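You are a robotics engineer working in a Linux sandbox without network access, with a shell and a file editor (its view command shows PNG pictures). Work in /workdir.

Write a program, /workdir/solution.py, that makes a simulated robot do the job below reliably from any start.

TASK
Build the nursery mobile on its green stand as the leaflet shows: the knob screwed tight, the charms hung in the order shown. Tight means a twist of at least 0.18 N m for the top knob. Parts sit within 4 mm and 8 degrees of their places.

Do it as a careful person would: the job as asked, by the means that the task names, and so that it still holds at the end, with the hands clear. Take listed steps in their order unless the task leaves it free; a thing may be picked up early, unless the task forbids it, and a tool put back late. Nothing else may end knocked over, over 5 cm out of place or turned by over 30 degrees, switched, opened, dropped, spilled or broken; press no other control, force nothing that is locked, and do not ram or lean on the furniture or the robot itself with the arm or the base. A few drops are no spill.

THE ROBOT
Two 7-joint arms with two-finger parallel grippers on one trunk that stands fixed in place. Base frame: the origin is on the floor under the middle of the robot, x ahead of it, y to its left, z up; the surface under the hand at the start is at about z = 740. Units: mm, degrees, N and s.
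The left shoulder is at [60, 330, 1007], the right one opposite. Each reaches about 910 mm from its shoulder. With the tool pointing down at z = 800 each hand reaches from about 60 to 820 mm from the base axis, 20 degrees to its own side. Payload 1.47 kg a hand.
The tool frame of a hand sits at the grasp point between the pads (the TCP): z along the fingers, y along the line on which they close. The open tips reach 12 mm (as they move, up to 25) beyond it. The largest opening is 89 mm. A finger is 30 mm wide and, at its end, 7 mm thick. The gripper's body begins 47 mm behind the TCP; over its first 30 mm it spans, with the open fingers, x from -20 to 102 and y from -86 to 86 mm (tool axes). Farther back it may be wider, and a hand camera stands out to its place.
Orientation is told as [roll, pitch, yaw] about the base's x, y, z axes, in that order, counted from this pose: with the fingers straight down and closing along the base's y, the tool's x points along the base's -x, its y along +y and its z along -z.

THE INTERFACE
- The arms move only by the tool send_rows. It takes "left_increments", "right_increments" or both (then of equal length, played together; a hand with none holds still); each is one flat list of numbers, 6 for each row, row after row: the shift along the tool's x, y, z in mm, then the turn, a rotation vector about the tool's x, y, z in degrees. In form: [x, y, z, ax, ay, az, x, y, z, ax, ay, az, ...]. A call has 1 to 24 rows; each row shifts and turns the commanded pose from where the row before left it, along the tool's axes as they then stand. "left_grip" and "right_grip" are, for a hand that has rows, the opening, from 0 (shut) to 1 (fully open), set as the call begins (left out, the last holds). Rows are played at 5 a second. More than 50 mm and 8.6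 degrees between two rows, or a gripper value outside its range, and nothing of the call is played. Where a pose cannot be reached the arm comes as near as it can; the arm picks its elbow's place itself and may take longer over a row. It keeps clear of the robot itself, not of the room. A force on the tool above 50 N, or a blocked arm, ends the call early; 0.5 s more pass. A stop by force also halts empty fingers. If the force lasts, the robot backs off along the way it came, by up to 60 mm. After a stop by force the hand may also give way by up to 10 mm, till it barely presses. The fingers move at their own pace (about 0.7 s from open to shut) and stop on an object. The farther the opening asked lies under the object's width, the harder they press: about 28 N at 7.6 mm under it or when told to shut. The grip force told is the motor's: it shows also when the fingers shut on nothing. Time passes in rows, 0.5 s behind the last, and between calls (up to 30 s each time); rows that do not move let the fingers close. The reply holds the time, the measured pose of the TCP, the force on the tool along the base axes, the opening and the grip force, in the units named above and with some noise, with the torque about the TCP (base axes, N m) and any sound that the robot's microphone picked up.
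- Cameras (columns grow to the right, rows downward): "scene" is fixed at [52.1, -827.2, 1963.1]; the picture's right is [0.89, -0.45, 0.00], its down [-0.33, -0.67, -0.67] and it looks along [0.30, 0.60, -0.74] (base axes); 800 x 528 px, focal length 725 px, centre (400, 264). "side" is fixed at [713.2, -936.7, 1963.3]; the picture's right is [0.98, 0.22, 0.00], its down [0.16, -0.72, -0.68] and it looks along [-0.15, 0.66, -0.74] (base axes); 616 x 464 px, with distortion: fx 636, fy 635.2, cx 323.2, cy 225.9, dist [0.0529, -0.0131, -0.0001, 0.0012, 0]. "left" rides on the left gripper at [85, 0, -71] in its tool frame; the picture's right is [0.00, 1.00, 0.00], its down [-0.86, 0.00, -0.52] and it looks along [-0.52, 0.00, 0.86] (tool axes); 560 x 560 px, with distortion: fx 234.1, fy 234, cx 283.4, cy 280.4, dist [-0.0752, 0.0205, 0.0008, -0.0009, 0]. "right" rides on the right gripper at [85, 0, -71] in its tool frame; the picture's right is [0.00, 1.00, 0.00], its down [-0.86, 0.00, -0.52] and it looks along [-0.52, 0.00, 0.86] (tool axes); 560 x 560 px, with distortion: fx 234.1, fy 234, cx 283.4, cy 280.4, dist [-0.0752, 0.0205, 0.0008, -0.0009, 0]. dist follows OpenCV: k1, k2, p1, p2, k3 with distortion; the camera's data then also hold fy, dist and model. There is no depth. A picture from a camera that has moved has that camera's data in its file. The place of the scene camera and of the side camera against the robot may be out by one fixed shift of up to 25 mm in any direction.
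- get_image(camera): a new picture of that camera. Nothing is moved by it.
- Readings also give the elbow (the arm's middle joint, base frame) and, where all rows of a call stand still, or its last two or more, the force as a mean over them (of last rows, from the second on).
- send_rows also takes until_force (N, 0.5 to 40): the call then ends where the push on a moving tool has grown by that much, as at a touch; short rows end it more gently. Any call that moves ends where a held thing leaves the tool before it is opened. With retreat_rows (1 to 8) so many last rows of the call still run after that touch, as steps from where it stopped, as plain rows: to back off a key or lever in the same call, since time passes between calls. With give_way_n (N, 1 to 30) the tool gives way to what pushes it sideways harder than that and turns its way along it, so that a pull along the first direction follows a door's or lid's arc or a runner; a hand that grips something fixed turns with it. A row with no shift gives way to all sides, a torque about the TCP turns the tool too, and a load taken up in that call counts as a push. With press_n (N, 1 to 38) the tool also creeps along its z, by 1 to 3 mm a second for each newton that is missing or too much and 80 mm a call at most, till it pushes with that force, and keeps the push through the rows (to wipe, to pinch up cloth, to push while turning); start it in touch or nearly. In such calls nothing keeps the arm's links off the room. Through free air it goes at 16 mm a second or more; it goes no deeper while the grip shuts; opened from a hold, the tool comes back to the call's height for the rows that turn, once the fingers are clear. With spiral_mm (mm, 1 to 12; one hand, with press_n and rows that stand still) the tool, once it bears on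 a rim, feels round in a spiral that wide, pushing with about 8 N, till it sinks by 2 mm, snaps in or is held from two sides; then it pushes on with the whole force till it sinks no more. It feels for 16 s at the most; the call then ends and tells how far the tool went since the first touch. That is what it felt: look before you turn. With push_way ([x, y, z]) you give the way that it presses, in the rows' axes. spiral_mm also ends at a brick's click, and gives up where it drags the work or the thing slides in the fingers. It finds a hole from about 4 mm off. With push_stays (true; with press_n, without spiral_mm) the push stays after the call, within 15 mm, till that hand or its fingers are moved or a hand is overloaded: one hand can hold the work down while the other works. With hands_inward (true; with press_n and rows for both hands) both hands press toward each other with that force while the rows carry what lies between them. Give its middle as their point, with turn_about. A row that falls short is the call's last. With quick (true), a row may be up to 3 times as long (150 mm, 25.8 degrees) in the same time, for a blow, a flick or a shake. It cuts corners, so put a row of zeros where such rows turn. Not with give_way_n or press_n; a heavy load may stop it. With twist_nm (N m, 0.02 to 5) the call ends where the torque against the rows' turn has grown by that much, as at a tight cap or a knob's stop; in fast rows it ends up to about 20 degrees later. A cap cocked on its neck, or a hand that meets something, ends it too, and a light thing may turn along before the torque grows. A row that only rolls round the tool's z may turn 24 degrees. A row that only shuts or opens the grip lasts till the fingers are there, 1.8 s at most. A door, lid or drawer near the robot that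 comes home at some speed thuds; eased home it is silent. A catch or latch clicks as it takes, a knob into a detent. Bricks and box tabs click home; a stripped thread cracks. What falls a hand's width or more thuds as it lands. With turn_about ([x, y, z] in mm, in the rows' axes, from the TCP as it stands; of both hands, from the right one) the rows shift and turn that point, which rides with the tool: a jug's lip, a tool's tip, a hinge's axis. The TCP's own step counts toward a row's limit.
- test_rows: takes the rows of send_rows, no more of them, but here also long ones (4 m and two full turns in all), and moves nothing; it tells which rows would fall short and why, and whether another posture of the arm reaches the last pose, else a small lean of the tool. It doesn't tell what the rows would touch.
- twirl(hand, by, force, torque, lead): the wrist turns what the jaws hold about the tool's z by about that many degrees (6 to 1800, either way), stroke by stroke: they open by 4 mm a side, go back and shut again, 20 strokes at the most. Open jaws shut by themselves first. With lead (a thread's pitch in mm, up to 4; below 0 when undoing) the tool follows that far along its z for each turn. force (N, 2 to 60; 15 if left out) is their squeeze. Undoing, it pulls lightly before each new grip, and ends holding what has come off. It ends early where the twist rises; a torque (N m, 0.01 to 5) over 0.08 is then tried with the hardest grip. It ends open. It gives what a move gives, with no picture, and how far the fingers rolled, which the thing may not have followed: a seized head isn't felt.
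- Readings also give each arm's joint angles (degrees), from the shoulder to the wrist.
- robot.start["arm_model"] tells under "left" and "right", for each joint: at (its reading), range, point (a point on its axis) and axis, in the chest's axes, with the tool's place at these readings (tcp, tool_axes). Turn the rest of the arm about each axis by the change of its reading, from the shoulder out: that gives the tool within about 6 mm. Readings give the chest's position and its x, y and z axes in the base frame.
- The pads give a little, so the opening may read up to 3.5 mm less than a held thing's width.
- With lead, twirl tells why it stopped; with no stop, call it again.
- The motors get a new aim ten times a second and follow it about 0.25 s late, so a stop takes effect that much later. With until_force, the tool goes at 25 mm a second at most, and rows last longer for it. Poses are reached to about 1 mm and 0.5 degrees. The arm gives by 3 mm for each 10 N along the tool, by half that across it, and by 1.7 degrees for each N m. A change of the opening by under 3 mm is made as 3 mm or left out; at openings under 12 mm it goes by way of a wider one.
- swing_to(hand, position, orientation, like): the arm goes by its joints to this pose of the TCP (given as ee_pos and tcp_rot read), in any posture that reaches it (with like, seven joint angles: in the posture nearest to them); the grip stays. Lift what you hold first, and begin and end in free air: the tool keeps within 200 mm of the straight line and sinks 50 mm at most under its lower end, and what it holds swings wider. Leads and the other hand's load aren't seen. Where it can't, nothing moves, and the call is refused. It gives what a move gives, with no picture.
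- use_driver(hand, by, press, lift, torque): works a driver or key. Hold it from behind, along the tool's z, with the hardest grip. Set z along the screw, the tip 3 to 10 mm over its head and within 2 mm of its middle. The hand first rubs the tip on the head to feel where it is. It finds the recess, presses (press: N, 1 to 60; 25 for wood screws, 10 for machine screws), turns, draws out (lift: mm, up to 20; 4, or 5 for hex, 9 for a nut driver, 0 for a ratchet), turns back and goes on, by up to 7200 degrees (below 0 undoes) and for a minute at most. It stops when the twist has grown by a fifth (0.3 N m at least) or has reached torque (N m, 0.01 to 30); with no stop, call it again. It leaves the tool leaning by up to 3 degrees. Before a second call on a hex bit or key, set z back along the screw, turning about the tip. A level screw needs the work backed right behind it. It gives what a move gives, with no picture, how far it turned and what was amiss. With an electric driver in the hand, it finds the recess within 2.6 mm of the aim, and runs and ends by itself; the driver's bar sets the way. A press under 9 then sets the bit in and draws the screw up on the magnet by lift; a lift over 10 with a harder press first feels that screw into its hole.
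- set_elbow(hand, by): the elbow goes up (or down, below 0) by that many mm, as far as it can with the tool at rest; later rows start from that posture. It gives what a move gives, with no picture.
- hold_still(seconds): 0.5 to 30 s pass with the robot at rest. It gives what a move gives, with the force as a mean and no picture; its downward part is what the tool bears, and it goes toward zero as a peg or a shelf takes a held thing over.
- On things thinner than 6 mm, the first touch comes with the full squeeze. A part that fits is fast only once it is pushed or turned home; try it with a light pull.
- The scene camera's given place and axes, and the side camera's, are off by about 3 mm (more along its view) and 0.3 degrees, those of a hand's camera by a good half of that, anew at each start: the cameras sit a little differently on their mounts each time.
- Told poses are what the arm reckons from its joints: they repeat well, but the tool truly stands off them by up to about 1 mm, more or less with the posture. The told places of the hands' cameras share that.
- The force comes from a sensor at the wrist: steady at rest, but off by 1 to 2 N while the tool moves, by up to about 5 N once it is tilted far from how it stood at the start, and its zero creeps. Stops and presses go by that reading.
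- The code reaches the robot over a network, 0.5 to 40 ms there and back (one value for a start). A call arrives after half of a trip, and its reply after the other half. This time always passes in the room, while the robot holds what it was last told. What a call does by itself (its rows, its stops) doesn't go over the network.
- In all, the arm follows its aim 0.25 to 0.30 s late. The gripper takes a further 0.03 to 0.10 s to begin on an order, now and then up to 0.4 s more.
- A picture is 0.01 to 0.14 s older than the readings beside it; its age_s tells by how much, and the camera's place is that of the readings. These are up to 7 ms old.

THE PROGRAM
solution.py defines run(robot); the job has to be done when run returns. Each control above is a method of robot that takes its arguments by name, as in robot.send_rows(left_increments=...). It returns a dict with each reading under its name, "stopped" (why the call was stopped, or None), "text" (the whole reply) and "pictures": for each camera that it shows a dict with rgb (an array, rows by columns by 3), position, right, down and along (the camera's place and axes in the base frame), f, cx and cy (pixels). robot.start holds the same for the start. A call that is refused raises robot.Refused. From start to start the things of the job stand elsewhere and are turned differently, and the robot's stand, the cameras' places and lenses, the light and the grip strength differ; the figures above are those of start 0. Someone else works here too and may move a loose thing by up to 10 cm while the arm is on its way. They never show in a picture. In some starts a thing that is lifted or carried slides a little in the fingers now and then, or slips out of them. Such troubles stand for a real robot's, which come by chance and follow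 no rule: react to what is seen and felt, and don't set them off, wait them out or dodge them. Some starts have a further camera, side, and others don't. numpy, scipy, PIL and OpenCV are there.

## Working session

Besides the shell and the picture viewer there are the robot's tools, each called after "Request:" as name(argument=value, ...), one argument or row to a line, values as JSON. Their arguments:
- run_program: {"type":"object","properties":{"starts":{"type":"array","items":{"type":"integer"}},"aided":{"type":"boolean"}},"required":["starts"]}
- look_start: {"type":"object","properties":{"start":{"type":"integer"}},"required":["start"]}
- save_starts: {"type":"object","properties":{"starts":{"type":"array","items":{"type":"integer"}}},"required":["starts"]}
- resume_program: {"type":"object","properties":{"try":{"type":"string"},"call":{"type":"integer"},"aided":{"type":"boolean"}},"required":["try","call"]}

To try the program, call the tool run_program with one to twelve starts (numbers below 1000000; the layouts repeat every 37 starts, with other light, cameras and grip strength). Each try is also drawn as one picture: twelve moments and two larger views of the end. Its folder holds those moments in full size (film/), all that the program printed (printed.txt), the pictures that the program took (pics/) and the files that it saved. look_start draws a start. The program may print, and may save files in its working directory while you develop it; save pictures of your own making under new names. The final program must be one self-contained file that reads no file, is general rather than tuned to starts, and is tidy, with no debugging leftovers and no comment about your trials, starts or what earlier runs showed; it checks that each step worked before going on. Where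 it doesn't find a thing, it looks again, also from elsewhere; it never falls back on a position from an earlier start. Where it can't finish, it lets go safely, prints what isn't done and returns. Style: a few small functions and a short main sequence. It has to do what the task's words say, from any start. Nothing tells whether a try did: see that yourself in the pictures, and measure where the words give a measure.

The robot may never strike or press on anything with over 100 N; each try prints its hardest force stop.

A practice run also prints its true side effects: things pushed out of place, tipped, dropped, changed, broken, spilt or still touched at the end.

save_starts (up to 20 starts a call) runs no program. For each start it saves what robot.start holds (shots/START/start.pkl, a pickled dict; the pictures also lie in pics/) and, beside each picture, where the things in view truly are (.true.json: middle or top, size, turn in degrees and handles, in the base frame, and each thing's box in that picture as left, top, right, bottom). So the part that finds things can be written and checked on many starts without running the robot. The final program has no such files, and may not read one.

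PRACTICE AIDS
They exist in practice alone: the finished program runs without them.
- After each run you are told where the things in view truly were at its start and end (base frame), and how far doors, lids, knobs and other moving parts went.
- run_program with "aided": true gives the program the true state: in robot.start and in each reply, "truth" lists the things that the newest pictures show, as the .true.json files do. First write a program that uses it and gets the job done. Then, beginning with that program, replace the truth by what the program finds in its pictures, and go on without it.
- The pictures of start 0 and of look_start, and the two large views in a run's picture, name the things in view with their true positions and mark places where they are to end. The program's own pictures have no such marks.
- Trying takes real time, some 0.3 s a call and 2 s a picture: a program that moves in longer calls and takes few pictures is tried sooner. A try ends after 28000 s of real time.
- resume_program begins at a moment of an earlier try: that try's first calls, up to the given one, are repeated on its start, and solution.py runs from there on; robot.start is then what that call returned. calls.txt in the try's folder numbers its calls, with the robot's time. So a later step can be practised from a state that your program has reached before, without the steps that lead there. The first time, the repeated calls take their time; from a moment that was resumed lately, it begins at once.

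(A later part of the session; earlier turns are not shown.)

```bash
cd /workdir; mkdir -p tmp; cat > tmp/tab.py <<'E'
import json,pickle,glob,os
for s in range(37):
    st=pickle.load(open(f'shots/{s}/start.pkl','rb'))
    t=json.load(open(f'shots/{s}/pics/000_scene.true.json'))['things']
    print('start',s,list(st['pictures']), st['left_ee_pos'],st['right_ee_pos'],st['left_tcp_rot'],st['right_tcp_rot'],st['chest position'])
    d={}
    for x in t:
        if x['name'] in('mobile stand','mobile hub','top knob','parts board') or 'charm' in x['name']:
            d[x['name']]=(tuple(int(v) for v in x['centre']),int(x['yaw']))
    print('   ',' '.join(f"{k.split()[-1] if 'charm' not in k else k.split()[0]}{v[0]}@{v[1]}" for k,v in d.items()))
    print('    others', sorted(set(x['name'] for x in t if not(x['name'] in('mobile stand','mobile hub','top knob','parts board','mobile arm') or 'charm' in x['name']))), [x['yaw'] for x in t if x['name']=='mobile arm'])
E
python3 tmp/tab.py
python3 -c "
from PIL import Image
im=Image.open('shots/0/pics/000_scene.png'); im.crop((420,50,640,290)).resize((1100,1200),Image.LANCZOS).save('tmp/a.png')
im.crop((290,140,600,430)).resize((1240,1160),Image.LANCZOS).save('tmp/b.png')"
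```

```text
start 0 ['scene', 'right', 'left', 'side'] [439.9, 302.7, 1051.5] [474.1, -638.4, 1051.3] [0.0, 0.0, 0.0] [0.0, 0.0, 0.0] [0.1, -0.0, 1006.9]
    stand(483, 0, 835)@163 hub(653, 83, 751)@61 star(627, -281, 828)@-121 cloud(696, -169, 832)@-121 moon(593, -337, 827)@-121 heart(662, -225, 827)@-121 knob(654, 258, 756)@136 board(495, 367, 755)@-102
    others ['end knob', 'knob rest', 'ribbon rod'] [-12.0, -12.0, -12.0, -12.0]
start 1 ['scene', 'right', 'left', 'side'] [412.8, 209.0, 1047.9] [443.6, -130.4, 1032.3] [0.0, 0.0, 0.0] [0.0, -0.1, 0.0] [-0.1, -0.1, 1007.2]
    stand(697, 12, 835)@97 hub(485, 7, 751)@-52 star(526, -297, 828)@-64 cloud(469, -177, 832)@-64 moon(554, -356, 827)@-64 heart(497, -237, 827)@-64 knob(426, 240, 756)@24 charm(502, -271, 804)@-154 board(589, 226, 755)@-94
    others [] [-4.0, -4.0, -4.0, -4.0]
start 2 ['scene', 'right', 'left', 'side'] [412.1, 211.2, 1079.2] [382.8, -82.4, 1087.5] [-0.1, 0.1, 0.1] [0.0, 0.0, 0.0] [-0.1, -0.0, 1007.0]
    stand(731, -43, 835)@87 hub(533, 97, 751)@-97 star(550, -309, 828)@-64 cloud(491, -191, 832)@-64 moon(579, -368, 827)@-64 heart(520, -250, 827)@-64 knob(451, 531, 756)@55 board(487, 308, 755)@-72 charm(526, -284, 804)@-154
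    others [] [18.0, 18.0, 18.0, 18.0]
start 3 ['scene', 'right', 'left', 'side'] [459.9, 242.8, 1003.7] [434.9, -158.5, 1064.0] [0.0, 0.0, 0.0] [0.0, -0.1, 0.0] [0.1, 0.1, 1006.9]
    stand(682, 9, 835)@64 hub(523, -28, 751)@178 star(648, -365, 828)@-120 cloud(714, -250, 832)@-120 moon(616, -422, 827)@-120 heart(681, -308, 827)@-120 knob(421, 46, 756)@135 board(574, 345, 755)@-105 charm(656, -331, 804)@150
    others ['nursery mobile leaflet'] [-15.0, -15.0, -15.0, -15.0]
start 4 ['scene', 'right', 'left', 'side'] [420.4, 193.6, 1041.8] [479.6, -251.3, 1010.6] [0.0, 0.0, 0.0] [0.0, 0.0, 0.0] [0.0, -0.1, 1007.0]
    stand(771, -148, 835)@59 hub(599, -93, 751)@-59 star(508, -329, 828)@-95 cloud(520, -197, 832)@-95 moon(503, -394, 827)@-95 heart(514, -263, 827)@-95 knob(490, 323, 756)@77 charm(501, -295, 804)@175 board(643, 322, 755)@-82
    others [] [8.0, 8.0, 8.0, 8.0]
start 5 ['scene', 'right', 'left', 'side'] [442.4, 265.5, 1028.0] [388.4, -51.4, 1094.0] [0.0, 0.0, 0.0] [0.0, 0.0, 0.0] [-0.0, -0.0, 1007.0]
    stand(534, 127, 835)@-86 hub(414, 282, 751)@87 star(592, -221, 828)@-97 cloud(609, -90, 832)@-97 moon(584, -286, 827)@-97 heart(601, -156, 827)@-97 knob(398, 121, 756)@-58 board(563, 430, 755)@-98 charm(587, -187, 804)@173
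    others ['nursery mobile leaflet'] [-8.0, -8.0, -8.0, -8.0]
start 6 ['scene', 'right', 'left', 'side'] [413.7, 206.8, 1060.0] [449.5, -109.9, 1010.3] [0.0, -0.1, 0.0] [0.0, 0.0, 0.0] [-0.1, 0.1, 1007.1]
    stand(479, 9, 835)@-79 hub(434, 236, 751)@32 star(608, -288, 828)@-89 cloud(606, -156, 832)@-89 moon(609, -353, 827)@-89 heart(607, -222, 827)@-89 knob(749, 433, 756)@86 charm(597, -255, 804)@-179 board(578, 281, 755)@-84
    others [] [6.0, 6.0, 6.0, 6.0]
start 7 ['scene', 'right', 'left', 'side'] [413.9, 208.2, 1093.1] [378.3, -100.5, 1102.6] [0.0, 0.0, 0.1] [0.0, 0.0, 0.0] [0.1, -0.1, 1007.0]
    stand(610, 14, 835)@-172 hub(445, -20, 751)@-112 star(567, -279, 828)@-78 cloud(539, -150, 832)@-78 moon(580, -343, 827)@-78 heart(553, -215, 827)@-78 knob(762, 109, 756)@-148 charm(550, -249, 804)@-168 board(571, 445, 755)@-81
    others [] [9.0, 9.0, 9.0, 9.0]
start 8 ['scene', 'right', 'left', 'side'] [436.2, 154.7, 999.0] [395.9, -239.5, 1049.9] [0.0, 0.0, 0.1] [0.0, 0.0, 0.0] [-0.0, -0.0, 1007.0]
    stand(616, -97, 835)@163 hub(657, 83, 751)@29 star(567, -421, 828)@-62 cloud(506, -305, 832)@-62 moon(598, -479, 827)@-62 heart(537, -363, 827)@-62 knob(448, 220, 756)@-156 board(612, 265, 755)@-70 charm(543, -397, 804)@-152
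    others [] [20.0, 20.0, 20.0, 20.0]
start 9 ['scene', 'right', 'left', 'side'] [246.0, 557.5, 1053.7] [494.6, -88.6, 1022.5] [0.0, -0.1, -0.1] [0.0, 0.0, 0.0] [0.2, 0.1, 1006.9]
    stand(623, 58, 835)@2 hub(512, 189, 751)@-21 star(561, -274, 828)@-97 cloud(578, -143, 832)@-97 moon(553, -339, 827)@-97 heart(569, -209, 827)@-97 knob(491, 317, 756)@116 charm(555, -240, 804)@173
    others [] [-9.0, -9.0, -9.0, -9.0]
start 10 ['scene', 'right', 'left', 'side'] [251.7, 552.2, 1101.4] [431.7, -166.9, 1061.2] [0.0, 0.0, 0.1] [0.0, -0.1, 0.0] [-0.2, -0.1, 1007.0]
    stand(714, 22, 835)@114 hub(515, 218, 751)@58 star(617, -303, 828)@-69 cloud(569, -180, 832)@-69 moon(641, -364, 827)@-69 heart(593, -242, 827)@-69 knob(637, 516, 756)@-134 charm(596, -276, 804)@-159
    others [] [0.0, 0.0, 0.0, 0.0]
start 11 ['scene', 'right', 'left', 'side'] [431.4, 167.2, 1039.7] [416.6, -201.5, 1014.1] [0.0, 0.0, 0.0] [-0.1, 0.0, 0.1] [0.0, 0.2, 1007.0]
    stand(599, -49, 835)@154 hub(565, 348, 751)@-37 star(671, -391, 828)@-108 cloud(712, -265, 832)@-108 moon(651, -453, 827)@-108 heart(692, -328, 827)@-108 knob(754, 9, 756)@-89 charm(672, -356, 804)@162 board(732, 324, 755)@-83
    others [] [7.0, 7.0, 7.0, 7.0]
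start 12 ['scene', 'right', 'left', 'side'] [397.3, 237.5, 1069.6] [379.1, -572.3, 1091.1] [0.1, 0.0, -0.1] [0.0, 0.0, 0.0] [0.2, 0.0, 1007.0]
    stand(551, 57, 835)@-20 hub(616, 216, 751)@-44 star(627, -302, 828)@-105 cloud(660, -175, 832)@-105 moon(610, -366, 827)@-105 heart(643, -239, 827)@-105 knob(403, 116, 756)@54 board(593, 390, 755)@-90
    others ['end knob', 'knob rest', 'ribbon rod'] [0.0, 0.0, 0.0, 0.0]
start 13 ['scene', 'right', 'left', 'side'] [356.0, 161.7, 1094.9] [375.8, -110.2, 1071.6] [0.0, 0.0, -0.1] [-0.1, 0.0, 0.1] [-0.1, -0.0, 1007.0]
    stand(777, 22, 835)@149 hub(533, 23, 751)@-54 star(539, -325, 828)@-90 cloud(539, -193, 832)@-90 moon(539, -390, 827)@-90 heart(539, -259, 827)@-90 knob(515, 311, 756)@-58 charm(529, -292, 804)@-180
    others [] [-27.0, -27.0, -27.0, -27.0]
start 14 ['scene', 'right', 'left', 'side'] [403.1, 227.0, 1092.4] [445.2, -126.1, 1015.4] [0.0, 0.1, 0.0] [0.0, 0.0, 0.0] [0.1, -0.2, 1007.1]
    stand(718, 36, 835)@158 hub(569, 103, 751)@169 star(726, -305, 828)@-72 cloud(686, -180, 832)@-72 moon(746, -368, 827)@-72 heart(706, -243, 827)@-72 knob(596, 182, 756)@87 charm(706, -277, 804)@-162
    others [] [-3.0, -3.0, -3.0, -3.0]
start 15 ['scene', 'right', 'left', 'side'] [290.9, 657.1, 1077.6] [445.4, -126.7, 1051.2] [0.0, 0.0, 0.0] [-0.1, -0.1, 0.1] [-0.0, -0.0, 1007.1]
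    stand(699, 125, 835)@-108 hub(591, 296, 751)@-155 star(527, -166, 828)@-72 cloud(486, -40, 832)@-72 moon(547, -228, 827)@-72 heart(507, -103, 827)@-72 knob(523, 68, 756)@40 charm(507, -137, 804)@-162
    others [] [-20.0, -20.0, -20.0, -20.0]
start 16 ['scene', 'right', 'left', 'side'] [403.3, 227.2, 1042.3] [435.2, -157.2, 1039.0] [0.0, 0.0, 0.0] [0.0, 0.0, 0.1] [-0.1, -0.1, 1007.1]
    stand(687, -30, 835)@70 hub(513, -99, 751)@91 star(564, -373, 828)@-88 cloud(558, -241, 832)@-88 moon(567, -438, 827)@-88 heart(561, -307, 827)@-88 knob(567, 277, 756)@20 charm(553, -340, 804)@-178 board(707, 326, 755)@-85
    others [] [5.0, 5.0, 5.0, 5.0]
start 17 ['scene', 'right', 'left', 'side'] [554.0, 348.5, 1037.7] [381.7, -569.0, 1088.2] [-0.1, -0.1, 0.2] [0.0, 0.0, 0.0] [-0.1, -0.1, 1007.0]
    stand(615, 27, 835)@-107 hub(541, 384, 751)@-147 star(587, -270, 828)@-107 cloud(626, -143, 832)@-107 moon(567, -332, 827)@-107 heart(606, -206, 827)@-107 knob(795, 143, 756)@89 board(694, 433, 755)@-91
    others ['end knob', 'knob rest', 'nursery mobile leaflet'] [-1.0, -1.0, -1.0, -1.0]
start 18 ['scene', 'right', 'left', 'side'] [295.4, 654.0, 1099.8] [458.0, -67.8, 997.1] [0.0, 0.0, 0.1] [0.0, 0.0, 0.0] [0.2, -0.1, 1006.9]
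    stand(745, 198, 835)@162 hub(757, 635, 751)@-17 star(607, -241, 828)@-69 cloud(560, -118, 832)@-69 moon(631, -302, 827)@-69 heart(584, -179, 827)@-69 knob(543, 147, 756)@-114 charm(586, -214, 804)@-159
    others [] [-2.0, -2.0, -2.0, -2.0]
start 19 ['scene', 'right', 'left', 'side'] [417.8, 199.1, 1052.4] [341.2, -615.4, 996.2] [0.0, 0.0, 0.0] [0.0, 0.1, 0.1] [0.0, -0.1, 1007.1]
    stand(548, -71, 835)@-54 hub(433, 364, 751)@87 star(695, -398, 828)@-72 cloud(653, -273, 832)@-72 moon(716, -461, 827)@-72 heart(674, -336, 827)@-72 knob(613, 130, 756)@-20 board(584, 317, 755)@-89
    others ['end knob', 'knob rest', 'ribbon rod'] [1.0, 1.0, 1.0, 1.0]
start 20 ['scene', 'right', 'left', 'side'] [255.1, 549.7, 1046.2] [436.2, -155.6, 997.5] [0.0, 0.0, 0.0] [0.0, 0.0, 0.0] [0.0, -0.0, 1006.9]
    stand(653, 65, 835)@55 hub(466, -113, 751)@-87 star(532, -347, 828)@-88 cloud(526, -215, 832)@-88 moon(534, -413, 827)@-88 heart(529, -281, 827)@-88 knob(486, 283, 756)@-91 charm(520, -315, 804)@-178
    others [] [-5.0, -5.0, -5.0, -5.0]
start 21 ['scene', 'right', 'left', 'side'] [388.8, 251.7, 1055.4] [383.4, -80.5, 1056.7] [0.1, -0.3, 0.1] [0.0, 0.0, -0.1] [0.0, -0.1, 1007.1]
    stand(580, 30, 835)@-131 hub(639, 223, 751)@63 star(670, -268, 828)@-78 cloud(643, -139, 832)@-78 moon(683, -332, 827)@-78 heart(656, -203, 827)@-78 knob(485, 377, 756)@83 board(632, 380, 755)@-87 charm(653, -237, 804)@-168
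    others [] [3.0, 3.0, 3.0, 3.0]
start 22 ['scene', 'right', 'left', 'side'] [428.7, 174.1, 1018.6] [427.9, -176.8, 1067.7] [0.0, 0.0, 0.0] [0.0, -0.1, 0.1] [-0.1, -0.0, 1006.7]
    stand(612, -19, 835)@-106 hub(613, 174, 751)@15 star(691, -336, 828)@-115 cloud(746, -217, 832)@-115 moon(663, -396, 827)@-115 heart(719, -277, 827)@-115 knob(516, 160, 756)@-124 board(644, 332, 755)@-88 charm(696, -302, 804)@155
    others [] [2.0, 2.0, 2.0, 2.0]
start 23 ['scene', 'right', 'left', 'side'] [442.0, 136.9, 1018.7] [332.8, -623.3, 1101.1] [0.0, 0.0, 0.0] [0.0, 0.0, 0.0] [-0.0, -0.1, 1007.0]
    stand(541, -54, 835)@-140 hub(584, 124, 751)@-110 star(622, -392, 828)@-89 cloud(620, -260, 832)@-89 moon(622, -457, 827)@-89 heart(621, -326, 827)@-89 knob(703, -35, 756)@-135 board(570, 321, 755)@-102
    others ['end knob', 'knob rest'] [-12.0, -12.0, -12.0, -12.0]
start 24 ['scene', 'right', 'left', 'side'] [228.7, 570.1, 994.9] [376.7, -104.1, 1064.9] [-0.1, 0.1, 0.0] [0.1, 0.0, 0.0] [-0.0, 0.1, 1006.7]
    stand(656, 77, 835)@3 hub(617, 274, 751)@73 star(568, -283, 828)@-94 cloud(577, -151, 832)@-94 moon(564, -348, 827)@-94 heart(573, -217, 827)@-94 knob(540, 475, 756)@-138 charm(561, -249, 804)@176
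    others [] [-2.0, -2.0, -2.0, -2.0]
start 25 ['scene', 'right', 'left', 'side'] [458.7, 273.6, 1010.7] [438.1, -149.2, 1017.0] [0.0, 0.1, 0.1] [0.0, 0.0, 0.0] [-0.2, -0.0, 1007.0]
    stand(742, 8, 835)@-35 hub(501, 221, 751)@-173 star(728, -299, 828)@-96 cloud(742, -168, 832)@-96 moon(721, -365, 827)@-96 heart(735, -234, 827)@-96 knob(592, 470, 756)@-160 board(649, 270, 755)@-85 charm(721, -266, 804)@174
    others [] [5.0, 5.0, 5.0, 5.0]
start 26 ['scene', 'right', 'left', 'side'] [364.8, 284.7, 1097.8] [506.4, -589.3, 998.4] [0.0, 0.0, 0.0] [0.0, 0.0, 0.0] [-0.0, 0.1, 1007.0]
    stand(657, 85, 835)@-4 hub(621, 274, 751)@-83 star(587, -199, 828)@-112 cloud(637, -76, 832)@-112 moon(562, -259, 827)@-112 heart(612, -137, 827)@-112 knob(487, 257, 756)@80
    others ['end knob', 'knob rest', 'ribbon rod', 'rod rest'] [3.0, 3.0, 3.0, 3.0]
start 27 ['scene', 'right', 'left', 'side'] [385.9, 255.7, 1072.4] [443.8, -129.3, 1026.6] [0.0, 0.0, 0.0] [0.0, 0.0, 0.0] [0.1, 0.1, 1006.9]
    stand(482, 79, 835)@156 hub(639, 91, 751)@-7 star(550, -323, 828)@-101 cloud(575, -193, 832)@-101 moon(538, -387, 827)@-101 heart(563, -258, 827)@-101 knob(421, 337, 756)@147 charm(547, -289, 804)@169 board(662, 315, 755)@-104
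    others [] [-14.0, -14.0, -14.0, -14.0]
start 28 ['scene', 'right', 'left', 'side'] [507.3, 106.3, 1010.1] [380.8, -263.0, 1089.9] [0.0, 0.0, 0.0] [0.0, 0.0, 0.0] [0.1, 0.0, 1007.0]
    stand(536, -104, 835)@26 hub(427, 60, 751)@99 star(570, -392, 828)@-58 cloud(501, -279, 832)@-58 moon(605, -447, 827)@-58 heart(536, -335, 827)@-58 knob(606, 48, 756)@158 board(628, 203, 755)@-89 charm(545, -369, 804)@-148
    others ['nursery mobile leaflet'] [1.0, 1.0, 1.0, 1.0]
start 29 ['scene', 'right', 'left', 'side'] [421.9, 190.3, 1020.4] [374.4, -114.4, 1074.1] [0.0, 0.0, 0.1] [0.0, 0.0, 0.1] [0.1, -0.0, 1006.9]
    stand(688, 64, 835)@-105 hub(522, -78, 751)@-79 star(622, -384, 828)@-87 cloud(615, -252, 832)@-87 moon(626, -449, 827)@-87 heart(619, -318, 827)@-87 knob(603, 286, 756)@127
    others [] [-3.0, -3.0, -3.0, -3.0]
start 30 ['scene', 'right', 'left', 'side'] [430.5, 169.9, 1041.1] [482.7, -228.0, 1008.1] [0.0, 0.0, 0.0] [0.0, 0.0, 0.1] [0.1, -0.0, 1007.0]
    stand(655, 4, 835)@87 hub(511, 130, 751)@18 star(614, -300, 828)@-113 cloud(665, -178, 832)@-113 moon(589, -360, 827)@-113 heart(640, -239, 827)@-113 knob(417, 154, 756)@115 charm(618, -265, 804)@157 board(684, 288, 755)@-80
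    others [] [10.0, 10.0, 10.0, 10.0]
start 31 ['scene', 'right', 'left', 'side'] [362.8, 287.5, 1102.6] [442.7, -133.9, 1002.4] [0.0, 0.1, 0.0] [0.1, 0.0, -0.1] [0.1, 0.0, 1007.1]
    stand(650, 135, 835)@-177 hub(646, 519, 751)@35 star(711, -177, 828)@-103 cloud(739, -48, 832)@-103 moon(696, -241, 827)@-103 heart(725, -113, 827)@-103 knob(554, 321, 756)@106 charm(708, -143, 804)@167
    others [] [-7.0, -7.0, -7.0, -7.0]
start 32 ['scene', 'right', 'left', 'side'] [371.7, 123.9, 1094.6] [397.6, -237.2, 1040.9] [0.0, 0.0, 0.1] [0.0, 0.0, 0.0] [-0.1, 0.0, 1007.0]
    stand(660, -36, 835)@113 hub(507, 129, 751)@-26 star(659, -346, 828)@-109 cloud(702, -221, 832)@-109 moon(637, -408, 827)@-109 heart(680, -283, 827)@-109 knob(507, -67, 756)@142 charm(660, -311, 804)@161
    others [] [10.0, 10.0, 10.0, 10.0]
start 33 ['scene', 'right', 'left', 'side'] [442.6, 135.6, 1022.4] [363.7, -145.8, 1090.3] [0.0, 0.0, 0.0] [0.0, 0.0, 0.0] [-0.0, 0.2, 1007.0]
    stand(609, -71, 835)@-61 hub(467, 349, 751)@-54 star(595, -374, 828)@-96 cloud(609, -243, 832)@-96 moon(588, -439, 827)@-96 heart(602, -308, 827)@-96 knob(475, 232, 756)@-97 board(649, 213, 755)@-109 charm(588, -340, 804)@174
    others [] [-19.0, -19.0, -19.0, -19.0]
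start 34 ['scene', 'right', 'left', 'side'] [391.3, 395.1, 1081.4] [508.4, -7.5, 1012.0] [0.0, 0.0, 0.1] [0.0, 0.0, 0.0] [0.1, -0.1, 1007.1]
    stand(561, 208, 835)@172 hub(405, 167, 751)@93 star(562, -231, 828)@-101 cloud(588, -102, 832)@-101 moon(550, -295, 827)@-101 heart(575, -166, 827)@-101 knob(389, 377, 756)@-10 charm(559, -197, 804)@169 board(576, 491, 755)@-80
    others [] [10.0, 10.0, 10.0, 10.0]
start 35 ['scene', 'right', 'left', 'side'] [247.1, 556.6, 1069.1] [386.3, -562.3, 1093.3] [0.0, -0.1, 0.0] [0.0, 0.0, 0.0] [-0.1, -0.0, 1007.1]
    stand(753, 92, 835)@-4 hub(546, 94, 751)@-24 star(695, -232, 828)@-76 cloud(664, -104, 832)@-76 moon(711, -296, 827)@-76 heart(680, -168, 827)@-76 knob(594, 181, 756)@-101
    others ['end knob', 'knob rest'] [0.0, 0.0, 0.0, 0.0]
start 36 ['scene', 'right', 'left', 'side'] [429.5, 317.0, 1027.5] [528.8, -46.7, 1026.5] [0.0, 0.0, 0.0] [-0.1, 0.0, 0.1] [0.0, -0.0, 1007.1]
    stand(393, 83, 835)@-1 hub(358, 266, 751)@113 star(401, -198, 828)@-95 cloud(413, -66, 832)@-95 moon(395, -263, 827)@-95 heart(407, -132, 827)@-95 knob(520, 238, 756)@-11 charm(394, -164, 804)@175 board(474, 461, 755)@-122
    others [] [-32.0, -32.0, -32.0, -32.0]
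```

View /workdir/tmp/a.png

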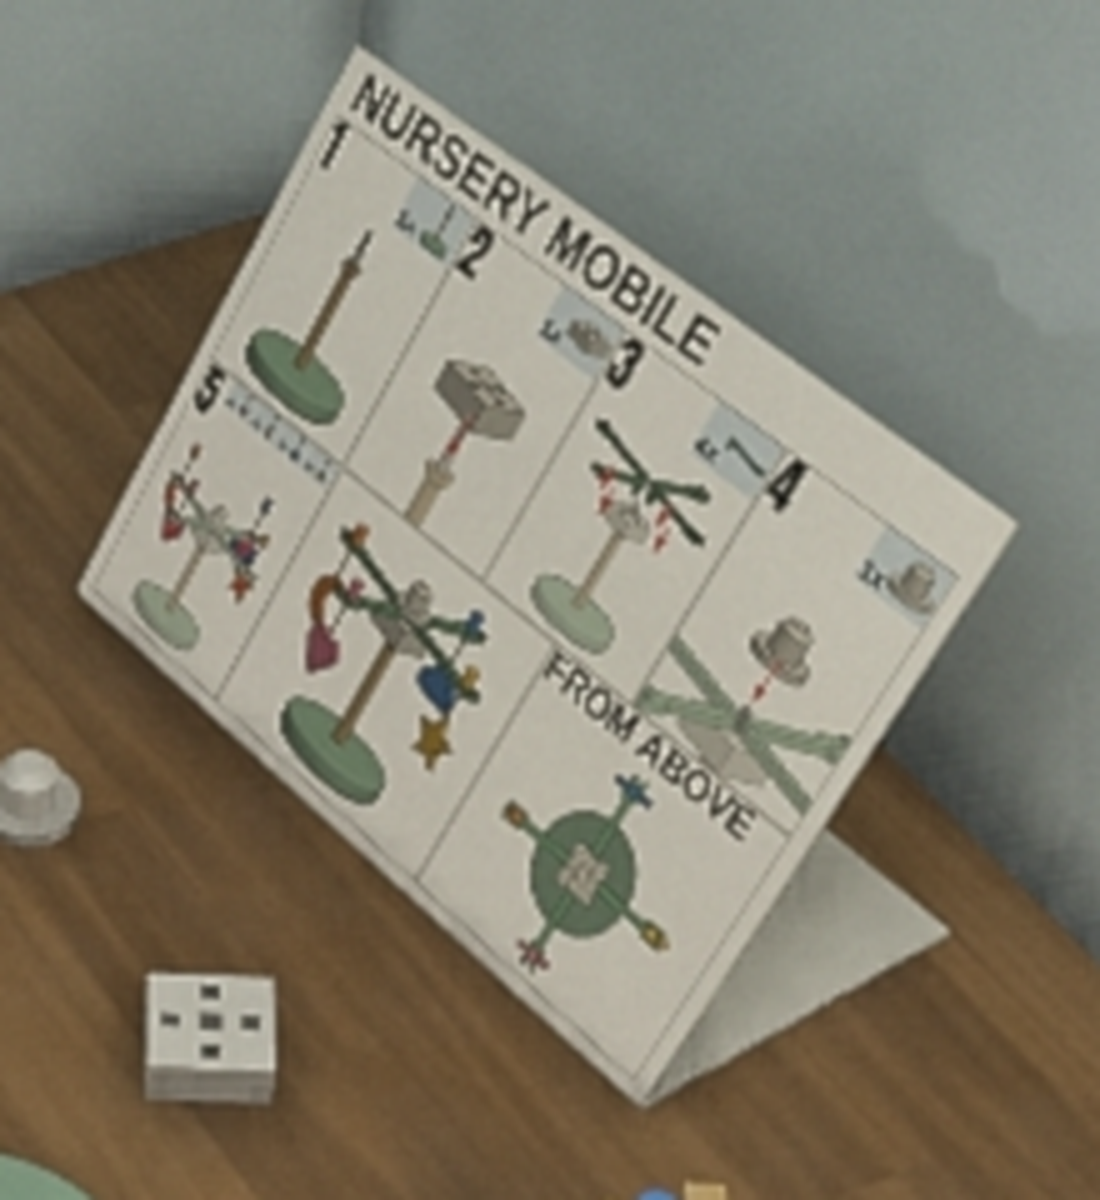

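View /workdir/tmp/b.png

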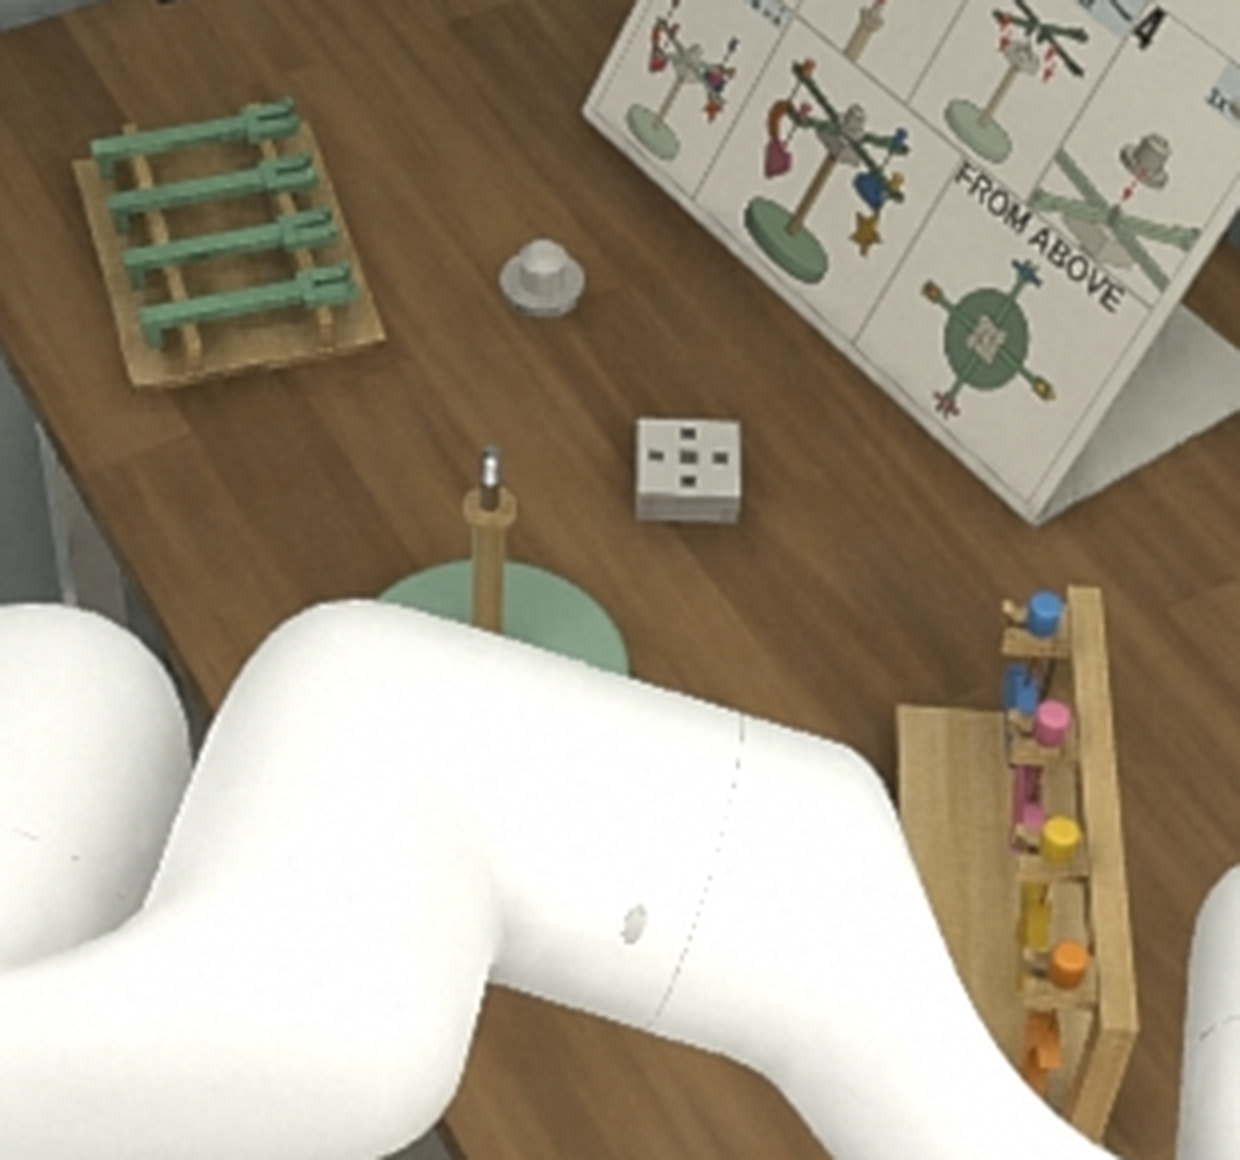

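```bash
cd /workdir; python3 -c "
from PIL import Image,ImageDraw
for k in range(0,37,12):
    W=Image.new('RGB',(1800,1584))
    for i,s in enumerate(range(k,min(k+12,37))):
        im=Image.open(f'shots/{s}/pics/000_scene.png').convert('RGB').resize((600,396),Image.LANCZOS)
        ImageDraw.Draw(im).text((5,5),str(s),fill=(255,0,0))
        W.paste(im,((i%3)*600,(i//3)*396))
    W.save(f'tmp/m{k}.png')
"
```

```text
(no output)
```

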